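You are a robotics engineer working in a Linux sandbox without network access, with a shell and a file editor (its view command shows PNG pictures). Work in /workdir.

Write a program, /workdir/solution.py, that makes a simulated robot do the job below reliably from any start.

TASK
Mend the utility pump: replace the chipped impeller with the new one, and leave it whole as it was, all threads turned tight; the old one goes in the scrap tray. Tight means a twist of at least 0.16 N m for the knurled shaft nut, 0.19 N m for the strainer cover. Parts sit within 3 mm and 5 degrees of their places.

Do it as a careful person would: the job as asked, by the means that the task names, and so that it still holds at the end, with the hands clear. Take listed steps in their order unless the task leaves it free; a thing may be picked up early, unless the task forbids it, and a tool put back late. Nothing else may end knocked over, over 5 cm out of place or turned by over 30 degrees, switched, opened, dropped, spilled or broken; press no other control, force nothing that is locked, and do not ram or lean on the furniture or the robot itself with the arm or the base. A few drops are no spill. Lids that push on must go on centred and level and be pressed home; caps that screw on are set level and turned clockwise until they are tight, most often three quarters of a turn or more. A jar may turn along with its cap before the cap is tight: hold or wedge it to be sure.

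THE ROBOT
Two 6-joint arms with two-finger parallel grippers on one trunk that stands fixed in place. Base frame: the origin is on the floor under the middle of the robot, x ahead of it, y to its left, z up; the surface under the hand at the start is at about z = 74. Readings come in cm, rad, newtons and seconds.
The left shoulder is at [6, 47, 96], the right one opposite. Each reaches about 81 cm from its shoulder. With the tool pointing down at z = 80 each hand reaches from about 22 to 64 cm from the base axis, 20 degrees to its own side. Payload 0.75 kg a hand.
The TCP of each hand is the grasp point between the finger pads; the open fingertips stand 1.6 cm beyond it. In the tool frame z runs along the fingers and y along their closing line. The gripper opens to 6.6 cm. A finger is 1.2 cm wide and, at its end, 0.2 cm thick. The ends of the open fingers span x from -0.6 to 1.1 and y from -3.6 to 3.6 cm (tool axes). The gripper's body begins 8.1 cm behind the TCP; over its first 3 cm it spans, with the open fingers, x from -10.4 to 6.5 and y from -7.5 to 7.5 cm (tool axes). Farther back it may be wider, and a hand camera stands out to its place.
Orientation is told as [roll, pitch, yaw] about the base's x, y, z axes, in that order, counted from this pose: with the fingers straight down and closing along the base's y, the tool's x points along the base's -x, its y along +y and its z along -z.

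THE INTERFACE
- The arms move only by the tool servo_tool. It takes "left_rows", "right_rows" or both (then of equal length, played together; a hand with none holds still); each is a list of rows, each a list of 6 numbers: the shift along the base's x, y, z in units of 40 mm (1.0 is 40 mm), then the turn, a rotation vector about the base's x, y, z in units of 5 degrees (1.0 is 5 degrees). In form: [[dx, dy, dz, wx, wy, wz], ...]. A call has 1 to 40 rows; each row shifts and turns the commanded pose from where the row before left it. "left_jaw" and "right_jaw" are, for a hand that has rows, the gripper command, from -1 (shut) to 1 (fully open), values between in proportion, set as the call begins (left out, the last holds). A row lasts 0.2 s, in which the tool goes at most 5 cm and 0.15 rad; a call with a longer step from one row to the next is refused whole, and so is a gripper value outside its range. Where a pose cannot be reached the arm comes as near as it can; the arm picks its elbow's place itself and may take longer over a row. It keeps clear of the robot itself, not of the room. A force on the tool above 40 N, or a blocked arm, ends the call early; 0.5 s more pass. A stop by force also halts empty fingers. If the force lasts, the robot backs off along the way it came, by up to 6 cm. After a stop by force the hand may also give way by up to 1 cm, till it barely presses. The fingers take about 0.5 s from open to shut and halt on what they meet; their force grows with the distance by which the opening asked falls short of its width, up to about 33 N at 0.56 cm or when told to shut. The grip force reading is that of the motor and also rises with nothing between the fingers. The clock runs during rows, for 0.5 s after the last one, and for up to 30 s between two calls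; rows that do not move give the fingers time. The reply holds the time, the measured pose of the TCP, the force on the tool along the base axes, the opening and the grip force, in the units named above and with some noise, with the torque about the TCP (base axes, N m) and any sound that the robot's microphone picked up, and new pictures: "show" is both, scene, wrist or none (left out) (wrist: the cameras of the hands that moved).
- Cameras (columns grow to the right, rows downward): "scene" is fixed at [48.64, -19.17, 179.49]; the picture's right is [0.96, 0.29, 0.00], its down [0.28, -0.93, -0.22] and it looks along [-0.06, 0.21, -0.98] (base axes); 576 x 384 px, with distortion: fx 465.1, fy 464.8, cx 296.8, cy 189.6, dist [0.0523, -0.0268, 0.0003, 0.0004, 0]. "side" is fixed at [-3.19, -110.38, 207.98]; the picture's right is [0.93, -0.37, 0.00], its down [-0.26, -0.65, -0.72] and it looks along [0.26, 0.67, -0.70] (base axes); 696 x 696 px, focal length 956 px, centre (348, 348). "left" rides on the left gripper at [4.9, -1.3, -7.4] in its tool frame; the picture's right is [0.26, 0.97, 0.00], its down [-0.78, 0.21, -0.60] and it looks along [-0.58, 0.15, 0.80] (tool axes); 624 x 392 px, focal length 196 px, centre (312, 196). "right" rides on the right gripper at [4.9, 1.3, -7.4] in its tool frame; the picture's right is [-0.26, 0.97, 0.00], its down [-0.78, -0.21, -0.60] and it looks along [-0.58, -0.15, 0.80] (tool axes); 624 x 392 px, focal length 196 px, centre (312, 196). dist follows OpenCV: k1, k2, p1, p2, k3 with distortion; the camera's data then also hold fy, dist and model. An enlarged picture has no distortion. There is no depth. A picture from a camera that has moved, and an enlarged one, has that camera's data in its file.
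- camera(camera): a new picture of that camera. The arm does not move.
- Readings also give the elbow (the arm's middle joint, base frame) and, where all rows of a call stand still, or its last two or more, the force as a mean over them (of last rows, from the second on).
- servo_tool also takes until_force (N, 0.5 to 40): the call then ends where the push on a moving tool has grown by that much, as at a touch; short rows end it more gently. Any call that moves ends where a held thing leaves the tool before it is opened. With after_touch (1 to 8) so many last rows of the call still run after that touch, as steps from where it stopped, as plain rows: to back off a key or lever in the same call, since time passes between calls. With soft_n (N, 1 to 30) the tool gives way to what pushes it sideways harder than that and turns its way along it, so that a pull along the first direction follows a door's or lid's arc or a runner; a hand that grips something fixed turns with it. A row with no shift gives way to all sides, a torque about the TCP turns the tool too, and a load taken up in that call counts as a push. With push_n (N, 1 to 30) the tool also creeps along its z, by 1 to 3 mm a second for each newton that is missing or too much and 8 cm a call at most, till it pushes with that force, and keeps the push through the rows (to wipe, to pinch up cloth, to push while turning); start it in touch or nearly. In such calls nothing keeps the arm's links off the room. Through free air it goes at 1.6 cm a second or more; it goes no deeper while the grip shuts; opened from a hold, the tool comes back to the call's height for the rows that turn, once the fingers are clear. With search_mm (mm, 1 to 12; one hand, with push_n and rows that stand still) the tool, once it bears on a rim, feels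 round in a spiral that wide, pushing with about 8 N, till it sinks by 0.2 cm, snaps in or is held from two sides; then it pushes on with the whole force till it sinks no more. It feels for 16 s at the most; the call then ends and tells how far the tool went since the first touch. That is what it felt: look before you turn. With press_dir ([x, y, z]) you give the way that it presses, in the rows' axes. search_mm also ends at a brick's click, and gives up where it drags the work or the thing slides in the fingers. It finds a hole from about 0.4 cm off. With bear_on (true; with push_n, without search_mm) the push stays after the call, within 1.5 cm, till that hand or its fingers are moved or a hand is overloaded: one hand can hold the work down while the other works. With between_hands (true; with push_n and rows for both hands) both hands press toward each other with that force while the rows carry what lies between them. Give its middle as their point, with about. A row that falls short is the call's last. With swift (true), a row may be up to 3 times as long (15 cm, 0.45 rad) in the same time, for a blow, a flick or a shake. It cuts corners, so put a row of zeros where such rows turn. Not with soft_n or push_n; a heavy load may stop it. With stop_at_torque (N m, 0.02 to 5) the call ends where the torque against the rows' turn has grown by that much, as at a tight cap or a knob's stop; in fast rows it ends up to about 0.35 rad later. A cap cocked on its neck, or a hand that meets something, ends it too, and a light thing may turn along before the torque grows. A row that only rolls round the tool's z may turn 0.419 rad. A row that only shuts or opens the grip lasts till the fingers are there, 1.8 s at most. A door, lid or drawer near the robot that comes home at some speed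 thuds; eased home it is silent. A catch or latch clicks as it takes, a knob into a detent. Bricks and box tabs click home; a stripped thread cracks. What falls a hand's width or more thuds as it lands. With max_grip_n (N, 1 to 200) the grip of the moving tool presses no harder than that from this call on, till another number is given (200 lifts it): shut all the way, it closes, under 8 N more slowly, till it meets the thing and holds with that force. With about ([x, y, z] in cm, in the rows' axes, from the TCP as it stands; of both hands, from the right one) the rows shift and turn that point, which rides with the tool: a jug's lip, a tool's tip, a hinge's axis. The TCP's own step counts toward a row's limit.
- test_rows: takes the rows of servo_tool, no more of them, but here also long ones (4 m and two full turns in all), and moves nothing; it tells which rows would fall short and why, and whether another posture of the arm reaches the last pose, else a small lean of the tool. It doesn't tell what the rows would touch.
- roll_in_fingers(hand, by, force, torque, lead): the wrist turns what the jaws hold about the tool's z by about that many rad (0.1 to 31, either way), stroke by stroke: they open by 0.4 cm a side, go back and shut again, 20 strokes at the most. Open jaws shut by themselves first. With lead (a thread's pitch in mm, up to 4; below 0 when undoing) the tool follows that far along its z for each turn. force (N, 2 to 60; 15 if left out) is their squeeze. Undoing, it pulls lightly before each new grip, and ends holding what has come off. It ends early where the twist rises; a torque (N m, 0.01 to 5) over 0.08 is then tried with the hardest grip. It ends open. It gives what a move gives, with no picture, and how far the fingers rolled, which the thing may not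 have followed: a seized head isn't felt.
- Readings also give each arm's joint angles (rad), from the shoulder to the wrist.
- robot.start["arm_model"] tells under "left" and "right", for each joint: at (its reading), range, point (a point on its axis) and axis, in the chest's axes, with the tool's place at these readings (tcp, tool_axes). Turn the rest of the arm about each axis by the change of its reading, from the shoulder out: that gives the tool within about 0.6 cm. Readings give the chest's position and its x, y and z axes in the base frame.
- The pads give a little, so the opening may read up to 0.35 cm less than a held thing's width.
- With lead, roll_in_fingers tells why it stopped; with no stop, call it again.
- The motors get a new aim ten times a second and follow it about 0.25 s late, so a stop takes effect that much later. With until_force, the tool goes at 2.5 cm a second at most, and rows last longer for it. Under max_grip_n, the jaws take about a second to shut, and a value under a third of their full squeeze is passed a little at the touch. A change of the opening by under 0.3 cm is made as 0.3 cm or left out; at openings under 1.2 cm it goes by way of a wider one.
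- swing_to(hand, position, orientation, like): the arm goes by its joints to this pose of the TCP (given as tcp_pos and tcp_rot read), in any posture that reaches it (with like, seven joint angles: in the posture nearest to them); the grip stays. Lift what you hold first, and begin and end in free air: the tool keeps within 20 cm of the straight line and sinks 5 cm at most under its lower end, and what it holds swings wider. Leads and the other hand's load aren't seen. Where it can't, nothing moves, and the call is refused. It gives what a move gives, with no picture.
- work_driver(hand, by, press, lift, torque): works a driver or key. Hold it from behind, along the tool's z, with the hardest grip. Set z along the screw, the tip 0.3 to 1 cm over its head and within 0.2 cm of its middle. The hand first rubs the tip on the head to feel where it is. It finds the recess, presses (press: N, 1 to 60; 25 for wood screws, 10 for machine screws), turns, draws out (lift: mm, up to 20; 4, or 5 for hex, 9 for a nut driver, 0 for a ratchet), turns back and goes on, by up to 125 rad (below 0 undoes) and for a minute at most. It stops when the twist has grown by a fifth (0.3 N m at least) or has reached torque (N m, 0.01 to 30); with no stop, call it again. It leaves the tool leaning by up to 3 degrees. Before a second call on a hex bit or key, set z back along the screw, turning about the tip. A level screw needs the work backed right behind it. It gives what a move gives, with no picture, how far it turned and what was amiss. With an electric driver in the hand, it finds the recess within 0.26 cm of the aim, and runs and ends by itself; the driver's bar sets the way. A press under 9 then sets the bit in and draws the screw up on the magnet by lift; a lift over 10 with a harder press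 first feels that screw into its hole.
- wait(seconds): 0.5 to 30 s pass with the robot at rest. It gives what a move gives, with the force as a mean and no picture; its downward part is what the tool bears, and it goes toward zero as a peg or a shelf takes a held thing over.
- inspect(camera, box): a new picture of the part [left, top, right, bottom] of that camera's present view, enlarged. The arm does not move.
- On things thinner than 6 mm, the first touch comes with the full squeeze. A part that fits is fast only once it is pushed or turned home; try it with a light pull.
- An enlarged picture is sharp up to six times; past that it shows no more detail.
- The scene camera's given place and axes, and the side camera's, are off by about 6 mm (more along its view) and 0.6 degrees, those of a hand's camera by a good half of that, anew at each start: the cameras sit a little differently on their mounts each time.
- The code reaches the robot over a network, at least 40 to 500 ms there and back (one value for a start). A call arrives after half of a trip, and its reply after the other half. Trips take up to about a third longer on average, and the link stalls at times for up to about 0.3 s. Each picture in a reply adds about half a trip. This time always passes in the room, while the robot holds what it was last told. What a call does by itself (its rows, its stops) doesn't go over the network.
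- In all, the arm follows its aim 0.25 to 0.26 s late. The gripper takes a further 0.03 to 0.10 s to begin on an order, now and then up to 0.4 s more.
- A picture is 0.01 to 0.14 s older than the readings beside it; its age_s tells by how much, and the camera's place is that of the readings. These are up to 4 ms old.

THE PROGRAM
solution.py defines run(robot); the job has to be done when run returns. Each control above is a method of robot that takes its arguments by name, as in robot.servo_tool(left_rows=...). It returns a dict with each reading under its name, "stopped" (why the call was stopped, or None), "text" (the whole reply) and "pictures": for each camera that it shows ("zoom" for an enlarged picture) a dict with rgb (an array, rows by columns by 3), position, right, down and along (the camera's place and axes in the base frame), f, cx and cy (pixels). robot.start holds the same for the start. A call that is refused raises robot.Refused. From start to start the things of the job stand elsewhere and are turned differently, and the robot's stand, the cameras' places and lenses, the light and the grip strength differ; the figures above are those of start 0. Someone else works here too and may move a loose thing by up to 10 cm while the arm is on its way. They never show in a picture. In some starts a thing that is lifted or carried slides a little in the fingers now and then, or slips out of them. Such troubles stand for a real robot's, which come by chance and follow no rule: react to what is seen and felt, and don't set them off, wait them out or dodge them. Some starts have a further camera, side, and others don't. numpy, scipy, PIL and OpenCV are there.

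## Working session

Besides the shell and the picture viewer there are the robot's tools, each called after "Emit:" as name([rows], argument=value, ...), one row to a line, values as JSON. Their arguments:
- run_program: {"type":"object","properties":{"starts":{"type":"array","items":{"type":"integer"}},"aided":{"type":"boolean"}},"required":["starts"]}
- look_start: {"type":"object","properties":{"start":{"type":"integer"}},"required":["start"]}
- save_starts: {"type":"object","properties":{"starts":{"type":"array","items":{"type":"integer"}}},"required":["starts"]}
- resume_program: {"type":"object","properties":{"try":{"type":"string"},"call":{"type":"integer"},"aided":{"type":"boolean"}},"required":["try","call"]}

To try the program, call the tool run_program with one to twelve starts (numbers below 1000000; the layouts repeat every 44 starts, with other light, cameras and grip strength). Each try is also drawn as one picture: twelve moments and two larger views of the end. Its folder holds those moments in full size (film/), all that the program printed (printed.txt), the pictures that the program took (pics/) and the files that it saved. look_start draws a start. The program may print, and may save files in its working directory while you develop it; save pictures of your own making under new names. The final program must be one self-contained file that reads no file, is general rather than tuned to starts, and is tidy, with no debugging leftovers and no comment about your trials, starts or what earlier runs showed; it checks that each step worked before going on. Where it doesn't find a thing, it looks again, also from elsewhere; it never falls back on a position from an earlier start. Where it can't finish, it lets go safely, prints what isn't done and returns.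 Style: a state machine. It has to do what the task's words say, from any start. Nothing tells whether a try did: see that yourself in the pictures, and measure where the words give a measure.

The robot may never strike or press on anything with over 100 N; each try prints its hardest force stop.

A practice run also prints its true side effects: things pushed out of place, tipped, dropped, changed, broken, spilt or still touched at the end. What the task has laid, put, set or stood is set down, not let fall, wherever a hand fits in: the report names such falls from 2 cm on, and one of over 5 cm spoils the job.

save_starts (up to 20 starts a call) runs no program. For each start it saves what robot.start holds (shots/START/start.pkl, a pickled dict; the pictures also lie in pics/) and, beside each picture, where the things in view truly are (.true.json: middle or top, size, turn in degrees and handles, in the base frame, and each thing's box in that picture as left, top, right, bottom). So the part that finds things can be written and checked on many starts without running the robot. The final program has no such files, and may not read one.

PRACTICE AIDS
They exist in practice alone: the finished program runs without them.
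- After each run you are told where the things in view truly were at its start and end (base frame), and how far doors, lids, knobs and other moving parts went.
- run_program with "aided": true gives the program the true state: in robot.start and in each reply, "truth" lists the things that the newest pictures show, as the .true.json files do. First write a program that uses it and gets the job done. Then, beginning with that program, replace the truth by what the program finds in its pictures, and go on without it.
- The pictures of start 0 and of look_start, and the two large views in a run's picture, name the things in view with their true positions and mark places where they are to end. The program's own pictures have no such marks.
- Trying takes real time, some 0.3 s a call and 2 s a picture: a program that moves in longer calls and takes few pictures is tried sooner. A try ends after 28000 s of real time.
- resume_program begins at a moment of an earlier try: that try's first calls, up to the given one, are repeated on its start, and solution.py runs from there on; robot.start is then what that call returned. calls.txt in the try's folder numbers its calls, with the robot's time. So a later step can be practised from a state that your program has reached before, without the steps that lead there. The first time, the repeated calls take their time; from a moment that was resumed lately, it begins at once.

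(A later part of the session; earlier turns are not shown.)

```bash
            return size(pose.p[:2]) < thread.play and pose.p[2] < (thread.mouth + 2 * thread.rim) / 3 and pose.tilt < 5 * DEG

        if not entered() and pose.p[2] < thread.rim + 0.3:
            hand.follow([], 3, push_n=5, search_mm=round(14 * thread.play))
            hand.check_load()
            pose = self.sight(part)
            pose = self.pump.inv() @ pose
        if not entered():
            self._back_off(part, "doesn't enter its thread")
        start = hand.split(hand.pose)[0]
        if hand.roll_to(yaw - STROKE, step=0.2, push_n=3, stop_at_torque=0.15):
            hand.check_load()
            hand.roll_to(start)
            if hand.comes_away():
                self._back_off(part, "binds on its thread")
        elif hand.comes_away():
            self._back_off(part, "hasn't caught its thread")
        self.mounted.add(part)
        self.places[part] = Pose(self.pump([0, 0, thread.mouth - 0.8 * thread.lead]))
        self._wind_back(part, yaw)

    def tighten(self, part):
        hand, thread = self.worker, part.thread
        yaw = hand.heading(self.pump.p) + STROKE / 2
        rise = thread.lead * STROKE / (2 * np.pi)
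        if hand.load or abs(hand.split(hand.pose)[0] - yaw) > 0.2:
            self._come_over(part, yaw)
        stopped = False
        for _ in range(int((thread.mouth - part.seat) / rise) + 8):
            friction = self._wrist_friction() if stopped else None
            left = self._take_hold(part, yaw - 10 * DEG * bool(stopped)) - part.seat
            if stopped and left < 0.2 and self._snug(part, friction):
                return hand.let_go(part.gape, 3.0)
            stopped = hand.roll_to(yaw - STROKE, rise=-rise, step=0.14 if left > 0.25 else 0.09, stop_at_torque=0.1)
            stopped = stopped or left < 0.04 or hand.opening < part.width - 0.2
            self._wind_back(part, yaw)
        raise Setback(f"the {part.name} doesn't get tight")

    def _wrist_friction(self):
        """The torque reading of the empty hand while it turns in small steps."""
        return np.mean([self.worker.twist_step() for _ in range(5)][1:])

    def _snug(self, part, friction):
        """Turns on in small steps until the twist is felt to be enough; False if it doesn't rise."""
        twists = [0.0, 0.0]
        for k in range(20):
            twists.append(self.worker.twist_step() - friction)
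            if np.mean(twists[-3:]) > part.thread.twist:
                return True
            if k >= 6 and np.mean(twists[-3:]) < 0.07:
                break
        return False

    # ---- carrying

    def park(self, part):
        """Leaves the part standing free on the board, where the hand that needs it next can take it."""
        if not self.holder(part):
            self.find(part)
            if self.own_grasp(part)[0] > 0.6 and self.places[part].p[2] < BOARD_Z + 5:
                return
            merit, hand, tool = self.any_grasp(part)
            if merit < 0.2:
                raise Setback(f"no hand can get at the {part.name}")
            self.pick(hand, part, tool)
        hand = self.holder(part)
        foot, yaw = self.free_spot(hand)
        self.travel(hand, hand.placing(foot + UP * 12, yaw))
        hand.locate(self.board)
        self.set_down(hand, foot, yaw)

    def fetch(self, part):
        """Has the part in the hand that is to put it in place, in a grip that will do for that."""
        hand = self.taker(part)
        if self.holder(part):
            self.feel(self.holder(part))
        else:
            self.find(part)
            merit, _, tool = self.own_grasp(part)
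            if merit > 0.6:
                self.pick(hand, part, tool)
        if hand.load is not part or not self._well_held(hand):
            raise Setback(f"the {part.name} has to be taken anew")

    def _well_held(self, hand):
        part = hand.load
        pad = hand.grip.inv()(pad_point(part)) - UP * part.pinch
        if part is OLD:
            foot = self.places[TRAY].p
            return pad[2] > -0.9 and (hand.placing(foot, hand.load_yaw(hand.heading(foot))) @ hand.grip).tilt < 12 * DEG
        straight = -hand.grip.R[2, 2] > np.cos((7 if part.thread else 40) * DEG)
        return straight and size(pad[:2]) < 0.5 and abs(pad[2]) < 0.55 and abs(hand.opening - part.width) < 0.2

    def scrap(self, part):
        hand = self.scrapper

        def above(point):
            return hand.placing(point, hand.load_yaw(hand.heading(point)))

        def gate():
            toward = unit((self.places[TRAY].p - hand.shoulder) * [1, 1, 0])
            return np.array([*(hand.shoulder + 30 * toward)[:2], BOARD_Z + 10])

        for again in (False, True):
            if again:
                self.travel(hand, above(gate()))
                self.overlook(TRAY, self.places[TRAY].p)
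            self.bring(hand, above(gate()))
            self.look_from(hand, self.places[TRAY].p, above(self.places[TRAY].p).R)
            if self.search(hand, TRAY, self.places[TRAY].p, 13):
                break
        else:
            raise Setback("the scrap tray can't be seen from close by")
        self.travel(hand, above(self.places[TRAY]([0, 0, TRAY.height + 4])))
        if not self.examine(hand, TRAY, self.places[TRAY], 1.0, 0.5):
            raise Setback("the scrap tray isn't where it was")
        floor = self.places[TRAY]([0, 0, TRAY_FLOOR])
        self.set_down(hand, floor, hand.load_yaw(hand.heading(floor)))
        self.look_from(hand, floor, hand.pose.R)
        inside = self.examine(hand, TRAY, self.places[TRAY], 1.0, 0.5) and self.examine(hand, part, self.places[part], 1.2, 0.5) \
            and np.abs(self.places[TRAY].inv()(self.places[part].p)[:2]).max() < 3.2
        self.travel(hand, tool_pose(gate() + UP * 10, hand.heading(floor)))
        if not inside:
            raise Setback(f"the {part.name} isn't seen in the tray")

    def withdraw(self, _):
        self.send_home(*self.hands)

    def give_up(self):
        """Sets down what a hand still holds, if it can, and clears both hands."""
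        for hand in self.hands:
            for _ in range(3):
                try:
                    if hand.load in self.mounted:
                        hand.let_go(hand.load.gape)
                    elif hand.load:
                        self.park(hand.load)
                    if self.pump:
                        self.send_home(hand)
                    break
                except Setback as setback:
                    print(f"While giving up: {setback}.")


STATES = {
    # state:            action, its part, the next state, the state after a setback
    "survey":           (Job.survey, None, "unscrew cover", "survey"),
    "unscrew cover":    (Job.unscrew, COVER, "park cover", "unscrew cover"),
    "park cover":       (Job.park, COVER, "unscrew nut", "park cover"),
    "unscrew nut":      (Job.unscrew, NUT, "park nut", "unscrew nut"),
    "park nut":         (Job.park, NUT, "pull old", "park nut"),
    "pull old":         (Job.pull, OLD, "pass old on", "pull old"),
    "pass old on":      (Job.park, OLD, "fetch old", "pass old on"),
    "fetch old":        (Job.fetch, OLD, "scrap old", "pass old on"),
    "scrap old":        (Job.scrap, OLD, "fetch new", "fetch old"),
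    "fetch new":        (Job.fetch, NEW, "slip new on", "re-lay new"),
    "re-lay new":       (Job.park, NEW, "fetch new", "re-lay new"),
    "slip new on":      (Job.slip_on, NEW, "press new home", "fetch new"),
    "press new home":   (Job.press_home, NEW, "fetch nut", "press new home"),
    "fetch nut":        (Job.fetch, NUT, "start nut", "re-lay nut"),
    "re-lay nut":       (Job.park, NUT, "fetch nut", "re-lay nut"),
    "start nut":        (Job.start_thread, NUT, "tighten nut", "fetch nut"),
    "tighten nut":      (Job.tighten, NUT, "fetch cover", "tighten nut"),
    "fetch cover":      (Job.fetch, COVER, "start cover", "re-lay cover"),
    "re-lay cover":     (Job.park, COVER, "fetch cover", "re-lay cover"),
    "start cover":      (Job.start_thread, COVER, "tighten cover", "fetch cover"),
    "tighten cover":    (Job.tighten, COVER, "withdraw", "tighten cover"),
    "withdraw":         (Job.withdraw, None, "done", "withdraw"),
}
PATIENCE = 6            # setbacks in one state


def step(job, state):
    """Runs one state and gives the next."""
    action, part, after, instead = STATES[state]
    try:
        action(job, part)
    except Setback as setback:
        print(f"{state}: {setback}.")
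        job.setbacks[state] += 1
        if isinstance(setback, Dropped):
            job.places[setback.part] = Pose([*setback.place[:2], BOARD_Z])
        if action in (Job.unscrew, Job.pull) and part not in job.mounted:
            return after
        return instead if job.setbacks[state] < PATIENCE else "give up"
    return after


def run(robot):
    job, state = Job(robot), "survey"
    while state not in ("done", "give up"):
        last, state = state, step(job, state)
    if state == "done":
        print("The new impeller is in, nut and cover are tight, and the old impeller lies in the scrap tray.")
        return
    job.give_up()
    undone = []
    while last != "withdraw":
        undone.append(last)
        last = STATES[last][2]
    print("Not done:", ", ".join(undone or ["withdraw"]) + ".")
E
python3 - <<'E'
s=open('/workdir/src/a_geom.py').read()
s=s.replace("from dataclasses import dataclass","from collections import Counter\nfrom dataclasses import dataclass")
open('/workdir/src/a_geom.py','w').write(s)
s=open('/workdir/src/g_job.py').read()
s=s.replace('''raises Setback."""

''','''raises Setback."""

    def __init__(self, robot):
        super().__init__(robot)
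        self.hexagon = None         # the yaw of the shaft's hexagon on the pump
        self.setbacks = Counter()

''',1).replace('''        self.hexagon = getattr(self, "hexagon", self.places[part].yaw - self.pump.yaw)
''','''        if self.hexagon is None:
            self.hexagon = self.places[part].yaw - self.pump.yaw
''')
open('/workdir/src/g_job.py','w').write(s)
E
cp dev/dbg.py dev/dbg_old.py
cat > dev/dbg.py <<'E'


# ======== development only
import pickle, traceback, time, os
np.set_printoptions(precision=2, suppress=True, linewidth=220)
LOG=[]; TRUTH={}; SNAP={}; TRACE=[]
THINGS={t.name:t for t in (COVER,NUT,OLD,NEW,TRAY)}
SHORT={'strainer cover':'cover','knurled':'nut','chipped':'old','new imp':'new','utility':'pump','scrap':'tray'}
def note(*a): TRACE.append(f"{len(LOG)+BASE[0]} t{NOW[0]:.0f} "+' '.join(str(x) for x in a))
BASE=[0]; NOW=[0]
_call=Link.call
def _logged(self,control,**a):
    r=_call(self,control,**a); NOW[0]=self.readings['t']
    for t in r.get('truth',[]): TRUTH[t['name']]=t
    LOG.append(dict(n=len(LOG)+1+BASE[0],name=control,k=a,r={k:v for k,v in self.readings.items() if k not in('pictures','arm_model')},stopped=r.get('stopped'),pics={c:{k:v for k,v in p.items() if k!='rgb'} for c,p in r.get('pictures',{}).items()}))
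    if r.get('stopped'): note('  STOP',r['stopped'][:110])
    for l in r.get('text','').split('\n'):
        if 'sound' in l or 'microphone' in l or 'heard' in l: note('  SOUND',l[:140])
    return r
Link.call=_logged
_view=Camera.view
def _v(self,points=None):
    v=_view(self,points); LOG[-1].update(vpose=(v.pose.p,v.pose.R),side=self.name)
    if isinstance(self,Hand): LOG[-1].update(mount=(self.mount.p,self.mount.R),tool=(self.pose.p,self.pose.R),load=self.load and self.load.name)
    return v
Camera.view=_v
def truth_of(name):
    key={'shaft nut':'knurled'}.get(name,name)
    for k,t in TRUTH.items():
        if key in k: return f"{t.get('centre') or t.get('top')} {t.get('foot_top_z')} y{t.get('yaw')} t{t.get('tilt')}"
    return ''
def fmt(x):
    if isinstance(x,Pose): return f"{x.p} y{x.yaw/DEG:.0f} t{x.tilt/DEG:.1f}"
    if isinstance(x,Fit): return f"{fmt(x.pose)} {x.agree} sh{x.share:.2f}"
    if isinstance(x,Thing): return x.name
    if isinstance(x,(float,np.floating)): return f"{x:.2f}"
    if isinstance(x,tuple): return '('+', '.join(fmt(y) for y in x)+')'
    if isinstance(x,Camera): return x.name
    return str(x)
def hs(h):
    yaw,lean=h.split(h.pose)
    return f"{h.name[0]} {h.pose.p} y{yaw/DEG:.0f} {(lean[:2]/DEG).round(1)} F{np.round(h.value('ft_force'))} Mz{h.value('moment')[2]} w{h.opening}"
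def traced(name,extra):
    f=globals()[name]
    def g(*a,**k):
        r=f(*a,**k); note('   ',name,extra(a,r)); return r
    globals()[name]=g
def _ft(a,r):
    LOG[-1].setdefault('fits',[]).append((a[1].name,r.pose.p,r.pose.R,r.share,a[2].p,a[2].R)); return f"{a[1].name} {fmt(r)} | {truth_of(a[1].name)}"
def _fp(a,r):
    LOG[-1].setdefault('fits',[]).append(('pump',r.pose.p,r.pose.R,r.share,a[1].p,a[1].R)); return f"{fmt(r)} {r.errors[:3]}"
traced('fit_thing',_ft); traced('fit_pump',_fp); traced('find_board',lambda a,r:fmt(r))
traced('fit_board',lambda a,r:f"{r.agree} d{r.pose.p-a[1].p} {(rotvec(r.pose.R@a[1].R.T)/DEG).round(1)} err{(r.errors[3:]/DEG).round(1)}")
traced('find_mount',lambda a,r:r and r.p)
def tracem(cls,name):
    f=getattr(cls,name)
    def g(self,*a,**k):
        n=len(LOG); r=f(self,*a,**k)
        h=self if isinstance(self,Hand) else None
        note('  ',name,f'[{len(LOG)-n}]',fmt(r)[:120] if r is not None else '',hs(h) if h else '',('| '+truth_of(h.load.name)) if h and h.load else ''); return r
    setattr(cls,name,g)
for _n in 'go settle lower roll wiggle comes_away grab let_go level'.split(): tracem(Hand,_n)
for _n in 'free_spot'.split(): tracem(Bench,_n)
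for _n in '_offer _snug _wrist_friction _well_held'.split(): tracem(Job,_n)
class _P(pickle.Pickler):
    def persistent_id(self,o):
        if isinstance(o,Thing): return 'T'+o.name
        if isinstance(o,Link): return 'L'
        if isinstance(o,type) and o in (Pose,Hand,Camera,Job): return 'C'+o.__name__
def snap(job):
    def enc(o):
        if isinstance(o,Thing): return ('T',o.name)
        if isinstance(o,Link): return ('L',)
        if isinstance(o,Pose): return ('P',o.p,o.R)
        if isinstance(o,Camera): return ('C',o.name)
        if isinstance(o,Counter): return ('N',dict(o))
        if isinstance(o,dict): return ('D',[(enc(k),enc(v)) for k,v in o.items()])
        if isinstance(o,set): return ('S',[enc(v) for v in o])
        if isinstance(o,list): return ('A',[enc(v) for v in o])
        return ('V',o)
    return dict(job=enc(job.__dict__),hands=[enc(h.__dict__) for h in job.hands],readings={k:v for k,v in job.link.readings.items() if k!='pictures'})
def unsnap(job,s):
    cams={c.name:c for c in job.hands+job.cameras}
    def dec(o):
        k=o[0]
        return THINGS[o[1]] if k=='T' else job.link if k=='L' else Pose(o[1],o[2]) if k=='P' else cams[o[1]] if k=='C' else Counter(o[1]) if k=='N' else {dec(a):dec(b) for a,b in o[1]} if k=='D' else {dec(v) for v in o[1]} if k=='S' else [dec(v) for v in o[1]] if k=='A' else o[1]
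    job.__dict__.update(dec(s['job']))
    for h,d in zip(job.hands,s['hands']): h.__dict__.update(dec(d))
    job.link.readings={**s['readings'],**job.link.readings}
_step=step
def step(job,state):
    SNAP[len(LOG)+BASE[0]]=(state,snap(job)); note('STATE',state,f'real {time.time()-T0:.0f}')
    print(f"[{len(LOG)+BASE[0]} t{NOW[0]:.0f} r{time.time()-T0:.0f}] {state}")
    if state==STOP_AT: return 'done'
    try: return _step(job,state)
    finally: save()
def save():
    pickle.dump(LOG,open('log.pkl','wb')); pickle.dump(SNAP,open('snap.pkl','wb')); open('trace.txt','w').write('\n'.join(TRACE)+'\n')
_run=run; T0=time.time(); RESUME=None; STOP_AT=None
def run(robot):
    for t in robot.start.get('truth',[]): TRUTH[t['name']]=t
    try:
        if not RESUME: return _run(robot)
        d,n=RESUME; first=pickle.load(open(f'/workdir/runs/{d}/start.pkl','rb')); now=dict(robot.start); BASE[0]=n
        robot.start.update({**first,**now,'pictures':first['pictures']}); state,s=pickle.load(open(f'/workdir/runs/{d}/snap.pkl','rb'))[n]
        job=Job(robot); job.link.readings=now; unsnap(job,s); job.setbacks.clear()
        while state not in('done','give up'): state=step(job,state)
    except Exception: print(traceback.format_exc()[-1200:])
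    finally:
        save(); pickle.dump(robot.start,open('start.pkl','wb'))
E
cat > dev/mk.sh <<'E'
#!/bin/bash
# mk.sh ["python settings"]
cd /workdir; cat src/*.py dev/dbg.py > solution.py; echo "$1" >> solution.py; python3 -m py_compile solution.py && python3 -m pyflakes solution.py 2>/dev/null
E
cat > dev/a17.py <<'E'
# offline planning check on the saved layouts
exec(open('/workdir/dev/t.py').read())
class R: 
    Refused=Exception
seen=set()
for i in range(20):
    T=truth(i); r=R(); r.start=start(i); j=Job(r); b=T['pump repair board']['centre']
    j.board=Pose([*b[:2],BOARD_Z]); j.pump=j.board@Pose(FLANGE); j.worker,j.scrapper=j.hands
    t=T['scrap tray inside']['top']; j.places[TRAY]=Pose([*t[:2],74]); j.places[NEW]=j.board@Pose([-5.5,-12.5,0.8]); j.uneven=[j.places[NEW].p]
    out=f'{i} pump {j.pump.p[:2]} lam {j.tray_lean()/DEG:.0f}'; h=j.worker; t0=time.time()
    for part in (COVER,NUT,OLD):
        j.mounted.discard(part); h.load=part; h.grip=grasp_pose(part,np.zeros(3),-31*DEG).inv()
        try: foot,yaw=j.free_spot(h)
        except Setback as e: out+=' | NONE'; h.load=None; continue
        tool=h.placing(foot,yaw); h.load=None; j.places[part]=Pose(foot,spin(yaw)); m,_,g=j.own_grasp(part)
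        out+=f' | {j.board.inv()(foot)[:2]} y{(h.split(tool)[0]-h.heading(foot))/DEG:.0f} tilt{(tool@h.grip).tilt/DEG:.0f} m{m:.1f} y{(j.taker(part).split(g)[0]-j.taker(part).heading(foot))/DEG:.0f}'
    j.places.pop(OLD,None); m,_,g=j.own_grasp(NEW); out+=f' | new m{m:.1f} y{h.split(g)[0]/DEG:.0f} lean{size(h.split(g)[1])/DEG:.0f}'
    print(out,'%.1fs'%(time.time()-t0))
E
dev/mk.sh; python3 dev/a17.py
```

```text
0 pump [38.5 10. ] lam 15 | [-2. 20.] y0 tilt0 m2.0 y0 | [-8. 12.] y90 tilt0 m2.0 y90 | [  2. -16.] y-0 tilt7 m2.0 y-50 | new m2.0 y-91 lean0 0.3s
1 pump [43.5 10. ] lam 20 | [-2. 22.] y0 tilt0 m2.0 y0 | [-8. 12.] y60 tilt0 m2.0 y60 | [ -8. -22.] y0 tilt15 m2.0 y3 | new m1.9 y-91 lean0 0.3s
2 pump [38.5 10. ] lam 15 | [-2. 20.] y-0 tilt0 m2.0 y-0 | [-8. 12.] y90 tilt0 m2.0 y90 | [  2. -16.] y0 tilt7 m2.0 y-50 | new m2.0 y-91 lean0 0.3s
3 pump [38.5 10. ] lam 15 | [-2. 22.] y-0 tilt0 m2.0 y0 | [-8. 12.] y60 tilt0 m2.0 y60 | [  2. -16.] y0 tilt7 m2.0 y-50 | new m2.0 y-91 lean0 0.3s
4 pump [43.5 15. ] lam 20 | [-2. 22.] y-0 tilt0 m2.0 y-0 | [-8. 12.] y30 tilt0 m2.0 y30 | [ -8. -22.] y-0 tilt3 m2.0 y1 | new m2.0 y-91 lean0 0.3s
5 pump [43.5 20. ] lam 15 | [-2. 20.] y0 tilt0 m2.0 y0 | [-8. 12.] y60 tilt0 m2.0 y60 | [ -2. -22.] y-0 tilt0 m2.0 y11 | new m2.0 y-91 lean0 0.2s
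6 pump [43.5 10. ] lam 15 | [-2. 22.] y0 tilt0 m2.0 y0 | [-8. 12.] y60 tilt0 m2.0 y60 | [ -8. -22.] y0 tilt15 m2.0 y3 | new m2.0 y-91 lean0 0.3s
7 pump [43.5 20. ] lam 30 | [-2. 20.] y0 tilt0 m2.0 y0 | [-8. 12.] y60 tilt0 m2.0 y60 | [ -2. -22.] y-0 tilt0 m2.0 y11 | new m2.0 y-91 lean0 0.2s
8 pump [43.5 15. ] lam 15 | [-2. 20.] y-0 tilt0 m2.0 y-0 | [-8. 12.] y60 tilt0 m2.0 y60 | [ -8. -22.] y0 tilt3 m2.0 y1 | new m2.0 y-91 lean0 0.2s
9 pump [38.5 10. ] lam 15 | [-2. 20.] y0 tilt0 m2.0 y0 | [-8. 12.] y90 tilt0 m2.0 y90 | [  2. -16.] y-0 tilt7 m2.0 y-50 | new m2.0 y-91 lean0 0.3s
10 pump [43.5 20. ] lam 20 | [-2. 22.] y-0 tilt0 m2.0 y0 | [-8. 12.] y30 tilt0 m2.0 y30 | [ -2. -22.] y-0 tilt0 m2.0 y11 | new m2.0 y-91 lean0 0.3s
11 pump [48.5 15. ] lam 20 | [-2. 22.] y-0 tilt0 m2.0 y-0 | [-8. 12.] y30 tilt0 m2.0 y30 | [ -8. -22.] y0 tilt10 m2.0 y10 | new m2.0 y-91 lean0 0.3s
12 pump [38.5  0. ] lam 15 | [-2. 20.] y0 tilt0 m2.0 y0 | [ 4. 16.] y0 tilt0 m1.8 y0 | [-8. 12.] y90 tilt0 m1.6 y24 | new m1.7 y-31 lean30 0.3s
13 pump [38.5  5. ] lam 15 | [-2. 20.] y0 tilt0 m2.0 y0 | [ 4. 16.] y-0 tilt0 m1.8 y0 | [ -8. -22.] y0 tilt23 m2.0 y-4 | new m1.5 y-91 lean10 0.3s
14 pump [38.5  5. ] lam 15 | [-2. 20.] y0 tilt0 m2.0 y0 | [ 4. 16.] y-0 tilt0 m1.8 y-0 | [ -8. -22.] y-0 tilt23 m2.0 y-4 | new m1.5 y-91 lean10 0.3s
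15 pump [43.5 10. ] lam 15 | [-2. 20.] y-0 tilt0 m2.0 y-0 | [-8. 12.] y60 tilt0 m2.0 y60 | [ -8. -22.] y-0 tilt15 m2.0 y3 | new m1.9 y-91 lean0 0.3s
16 pump [43.5 15. ] lam 15 | [-2. 22.] y0 tilt0 m2.0 y0 | [-8. 12.] y30 tilt0 m2.0 y30 | [ -8. -22.] y-0 tilt3 m2.0 y2 | new m2.0 y-91 lean0 0.3s
17 pump [43.5 15. ] lam 15 | [-2. 20.] y0 tilt0 m2.0 y0 | [-8. 12.] y60 tilt0 m2.0 y60 | [ -8. -22.] y0 tilt3 m2.0 y1 | new m2.0 y-91 lean0 0.2s
18 pump [48.5 15. ] lam 15 | [-2. 20.] y-0 tilt0 m2.0 y-0 | [-8. 12.] y60 tilt0 m2.0 y60 | [ -8. -22.] y-0 tilt10 m2.0 y10 | new m2.0 y-91 lean0 0.3s
19 pump [38.5  5. ] lam 15 | [-2. 20.] y-0 tilt0 m2.0 y0 | [ 4. 16.] y-0 tilt0 m1.8 y0 | [ -8. -22.] y0 tilt23 m2.0 y-4 | new m1.5 y-91 lean10 0.3s
```

```bash
cd /workdir && wc -l src/*.py dev/dbg.py && cat dev/mk.sh
```

```text
   76 src/a_geom.py
  213 src/b_view.py
  234 src/c_shapes.py
  322 src/e_hand.py
  292 src/f_bench.py
  388 src/g_job.py
  110 dev/dbg.py
 1635 total
#!/bin/bash
# mk.sh ["python settings"]
cd /workdir; cat src/*.py dev/dbg.py > solution.py; echo "$1" >> solution.py; python3 -m py_compile solution.py && python3 -m pyflakes solution.py 2>/dev/null
```

```bash
cd /workdir && cat src/a_geom.py src/b_view.py
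```

```text
import itertools
import re
from collections import Counter
from dataclasses import dataclass

import cv2
import numpy as np
from scipy.spatial.transform import Rotation

UP = np.array([0.0, 0.0, 1.0])
DOWN = np.diag([-1.0, 1.0, -1.0])           # tool axes with the fingers straight down
DEG = np.pi / 180


# ---------------------------------------------------------------- geometry

def turn(vector):
    return Rotation.from_rotvec(vector).as_matrix()


def spin(angle):
    return turn(UP * angle)


def rotvec(R):
    return Rotation.from_matrix(R).as_rotvec()


def unit(v):
    return v / np.linalg.norm(v, axis=-1, keepdims=True)


def size(v):
    return float(np.linalg.norm(v))


def wrap(angle, period=2 * np.pi):
    return (angle + period / 2) % period - period / 2


def swing(a, b):
    """The rotation vector that takes direction a to direction b by the shortest way."""
    axis = np.cross(a, b)
    return axis / max(size(axis), 1e-12) * np.arctan2(size(axis), a @ b)


class Pose:
    """A place p and axes R; a @ b chains poses, pose(points) maps points."""

    def __init__(self, p=(0, 0, 0), R=np.eye(3)):
        self.p, self.R = np.array(p, float), np.array(R, float)

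    def __matmul__(self, other):
        return Pose(self(other.p), self.R @ other.R)

    def __call__(self, points):
        return np.asarray(points, float) @ self.R.T + self.p

    def inv(self):
        return Pose(-self.R.T @ self.p, self.R.T)

    def moved(self, shift=(0, 0, 0), rotation=(0, 0, 0), pivot=None):
        Q = turn(np.array(rotation, float))
        pivot = self.p if pivot is None else pivot
        return Pose(pivot + Q @ (self.p - pivot) + shift, Q @ self.R)

    def raised(self, dz):
        return self.moved(UP * dz)

    @property
    def yaw(self):
        return float(np.arctan2(self.R[1, 0] - self.R[0, 1], self.R[0, 0] + self.R[1, 1]))

    @property
    def tilt(self):
        return float(np.arccos(np.clip(self.R[2, 2], -1, 1)))


# ---------------------------------------------------------------- pictures and edge fitting

class View:
    """A picture, its lens and the pose of its camera (x right, y down, z along)."""

    def __init__(self, picture, pose=None):
        self.rgb = np.asarray(picture["rgb"], np.float32)
        self.height, self.width = self.rgb.shape[:2]
        self.f = np.array([picture["f"], picture.get("fy", picture["f"])])
        self.centre = np.array([picture["cx"], picture["cy"]])
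        self.dist = picture.get("dist")
        axes = np.array([picture["right"], picture["down"], picture["along"]]).T
        self.pose = pose or Pose(picture["position"], turn(rotvec(axes)))
        self.clear = np.zeros((self.height, self.width), np.uint8)
        self.clear[3:-3, 3:-3] = 1
        self.cache = {}

    def distort(self, xy):
        if self.dist is None:
            return xy
        k1, k2, p1, p2, k3 = self.dist
        x, y = xy[..., 0], xy[..., 1]
        r2 = np.minimum(x * x + y * y, 2.0)
        k = 1 + r2 * (k1 + r2 * (k2 + r2 * k3))
        return np.stack([x * k + 2 * p1 * x * y + p2 * (r2 + 2 * x * x),
                         y * k + 2 * p2 * x * y + p1 * (r2 + 2 * y * y)], -1)

    def pixels(self, points):
        q = (np.asarray(points) - self.pose.p) @ self.pose.R
        return self.distort(q[..., :2] / np.maximum(q[..., 2:], 0.05)) * self.f + self.centre

    def on_plane(self, point, z):
        """Where the line of sight through a point meets the level plane at height z."""
        ray = point - self.pose.p
        return self.pose.p + ray * (z - self.pose.p[2]) / ray[2]

    def hide(self, points):
        """Marks what lies behind the hull of these points as out of sight."""
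        hull = cv2.convexHull(np.clip(self.pixels(points), -2e4, 2e4).astype(np.int32))
        cv2.fillConvexPoly(self.clear, hull, 0)

    def shows(self, u):
        column, row = np.moveaxis(np.clip(u, 0, [self.width - 1, self.height - 1]).astype(int), -1, 0)
        return self.clear[row, column] > 0

    def scale(self, point):
        """Pixels to a cm at this point."""
        return self.f[0] / max((point - self.pose.p) @ self.pose.R[:, 2], 1.0)

    def channel(self, name, blur=0.7):
        if (name, blur) not in self.cache:
            rgb = cv2.GaussianBlur(self.rgb, (0, 0), blur)
            r, g, b = np.moveaxis(rgb, 2, 0)
            total = r + g + b
            self.cache[name, blur] = {
                "light": lambda: total / 3,
                "shade": lambda: np.log(total / 3 + 20),
                "colour": lambda: np.log(rgb + 25),
                "warm": lambda: (r - b) / (total + 90),
                "yellow": lambda: ((r + g) / 2 - b) / ((r + g) / 2 + 20),
                "red": lambda: (r - np.maximum(g, b)) / (r + 30),
            }[name]()
        return self.cache[name, blur]

    def sample(self, name, u, blur=0.7):
        channel = self.channel(name, blur)
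        at = np.clip(u - 0.5, -1, 1e4).astype(np.float32).reshape(-1, u.shape[-2], 2)
        values = cv2.remap(channel, at, None, cv2.INTER_LINEAR, borderMode=cv2.BORDER_REPLICATE)
        return values.reshape(u.shape[:-1] + channel.shape[2:])

    def top_down(self, name, centre, half, step):
        """The channel on a level square round centre: values, which of them are in view, their places."""
        s = np.arange(-half, half + step / 2, step)
        grid = np.stack(np.broadcast_arrays(s[:, None], s[None, :], 0.0), -1) + centre
        u = self.pixels(grid)
        blur = max(0.5, round(0.4 * step * self.scale(centre), 1))
        return self.sample(name, u, blur), self.shows(u), grid


class Edges:
    """Points on a thing's edges, in its own frame. Seen from above, the thing lies left of the tangents.

    sign is +1 where the channel is higher on the thing than beside it, -1 where lower, 0 for any change of colour.
    least is the smallest step in the channel that counts; lit leaves out edges that border on something dark.
    """

    def __init__(self, points, tangents, channel="colour", sign=0, least=0.05, lit=False):
        self.points, self.tangents = points, tangents
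        self.channel, self.sign, self.least, self.lit = channel, sign, least, lit

    def contrast(self, step):
        return step * self.sign if self.sign else np.linalg.norm(step, axis=-1)


def line(a, b, n):
    a, b = np.array(a, float), np.array(b, float)
    return a + (b - a) * ((np.arange(n) + 0.5) / n)[:, None], np.tile(unit(b - a), (n, 1))


def arc(radius, z, n, middle=0.0, half=np.pi, centre=(0, 0)):
    a = middle + half * (2 * (np.arange(n) + 0.5) / n - 1)
    outward = np.c_[np.cos(a), np.sin(a), np.zeros(n)]
    return radius * outward + [*centre, z], np.cross(UP, outward)


def joined(parts):
    return tuple(np.concatenate(column) for column in zip(*parts))


def all_round(n, *parts):
    """Edges repeated n times round the z axis."""
    points, tangents = joined(parts)
    return joined([(points @ Q.T, tangents @ Q.T) for Q in turn(np.outer(np.arange(n) * 2 * np.pi / n, UP))])


def project_edges(view, points, tangents):
    """Edge points in the picture, with the picture's outward normals."""
    u = view.pixels(points)
    t = view.pixels(points + 0.01 * tangents) - u
    return u, np.stack([-t[..., 1], t[..., 0]], -1) / (np.linalg.norm(t, axis=-1, keepdims=True) + 1e-9)


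def well_lit(view, *places):
    dark = 0.27 * np.percentile(view.channel("light")[::4, ::4], 85)
    return np.min([view.sample("light", u) for u in places], axis=0) > dark


def match_edges(view, edges, pose, reach, grain=1.0):
    """Searches across each edge point for the step in the picture: which were found, where, and the normals."""
    u, n = project_edges(view, pose(edges.points), edges.tangents @ pose.R.T)
    s = grain * np.arange(-reach - 1.5, reach + 1.51, 0.5)
    side = grain * np.c_[-n[:, 1], n[:, 0]]
    profile = sum(view.sample(edges.channel, u[:, None] + s[:, None] * n[:, None] + o * side[:, None], 0.7 * grain)
                  for o in (-1, 0, 1)) / 3
    step, s = edges.contrast(profile[:, :-4] - profile[:, 4:]), s[2:-2]
    k = (step * (1 - 0.4 * (s / s[-1]) ** 2)).argmax(1)
    rows = np.arange(len(u))
    for _ in range(2):
        k = np.clip(k, 1, len(s) - 2)
        k = k - 1 + np.stack([step[rows, k + i] for i in (-1, 0, 1)]).argmax(0)
    found = (k > 0) & (k < len(s) - 1)
    k = np.clip(k, 1, len(s) - 2)
    a, b, c = (step[rows, k + i] for i in (-1, 0, 1))
    at = u + n * (s[k] + grain * np.clip(0.25 * (a - c) / (a - 2 * b + c - 1e-9), -0.5, 0.5))[:, None]
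    found &= (b > edges.least) & view.shows(at)
    if edges.lit:
        found &= well_lit(view, at + 3 * n, at - 3 * n)
    return found, at, n


def best_poses(view, shape, guess, shifts, turns, gap, pivot=None, keep=1):
    """Of all these shifts and turns of a guess, those that best lay the thing's edges on steps gap pixels wide."""
    turned = [guess.moved(rotation=w, pivot=pivot) for w in turns]
    shifts = np.array(shifts, float)[:, None, None]
    score = 0.0
    for edges in shape(guess.inv()(view.pose.p)):
        points = shifts + np.array([T(edges.points) for T in turned])
        u, n = project_edges(view, points, np.array([edges.tangents @ T.R.T for T in turned]))
        inner, outer = u - gap * n, u + gap * n
        step = edges.contrast(view.sample(edges.channel, inner, gap / 2) - view.sample(edges.channel, outer, gap / 2))
        usable = view.shows(u) & (well_lit(view, inner, outer) if edges.lit else True)
        score = score + (np.tanh(step / (4 * edges.least)) * usable).sum(-1)
    best = np.unravel_index(np.argsort(-score, axis=None)[:keep], score.shape)
    return [turned[j].moved(shifts[i, 0, 0]) for i, j in zip(*best)]


def lattice(half, step, *axes):
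    """All sums of multiples of step along the axes, up to half each way."""
    s = step * np.arange(-round(half / step), round(half / step) + 1)
    return np.array(list(itertools.product(s, repeat=len(axes)))) @ np.array(axes, float)


class Fit:
    """A fitted pose, how many of each group's edge points agree with it or are in sight, and its standard errors."""

    def __init__(self, pose, agree, seen, errors):
        self.pose, self.agree, self.seen, self.errors = pose, np.array(agree), np.array(seen), errors
        self.count = int(self.agree.sum())
        self.share = self.count / max(self.seen.sum(), 1)


def fit_edges(view, shape, pose, sigma, reaches, prior=None, pivot=None, noise=0.5, grain=1.0):
    """Moves a rigid thing until its edges lie on those in the picture.

    shape(eye) gives the edges as seen from that point of the thing's frame. sigma holds how far the
    pose may differ from the prior in x, y, z (cm) and about x, y, z (rad), turning about pivot.
    reaches and noise count in units of grain pixels.
    """
    prior = prior or pose
    pivot = prior.p if pivot is None else pivot
    anchor = prior.inv()(pivot)
    stiffness = np.diag(1 / np.square(sigma))
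    for reach in reaches:
        groups = shape(pose.inv()(view.pose.p))
        matches = [match_edges(view, edges, pose, reach, grain) for edges in groups]
        points, at, n = joined([(e.points[f], a[f], m[f]) for e, (f, a, m) in zip(groups, matches)])
        width = grain * max(noise, reach / 4)
        for _ in range(5):
            P, centre = pose(points), pose(anchor)
            u = view.pixels(P)
            miss = ((at - u) * n).sum(1)
            slope = np.stack([((view.pixels(P + 0.01 * e) - u) * n).sum(1) / 0.01 for e in np.eye(3)], 1)
            A = np.c_[slope, np.cross(P - centre, slope)]
            weight = 1 / (1 + (miss / width) ** 2) ** 2 / (2 * width) ** 2
            off = np.r_[centre - pivot, rotvec(pose.R @ prior.R.T)]
            normal = A.T @ (A * weight[:, None]) + stiffness
            d = np.linalg.solve(normal, A.T @ (weight * miss) - stiffness @ off)
            pose = pose.moved(d[:3], d[3:], centre)
    places = [view.pixels(pose(edges.points)) for edges in groups]
    agree = [np.sum(f & (np.abs(((a - u) * m).sum(1)) < 2 * noise * grain)) for u, (f, a, m) in zip(places, matches)]
    return Fit(pose, agree, [view.shows(u).sum() for u in places], np.sqrt(np.diag(np.linalg.inv(normal))))
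```

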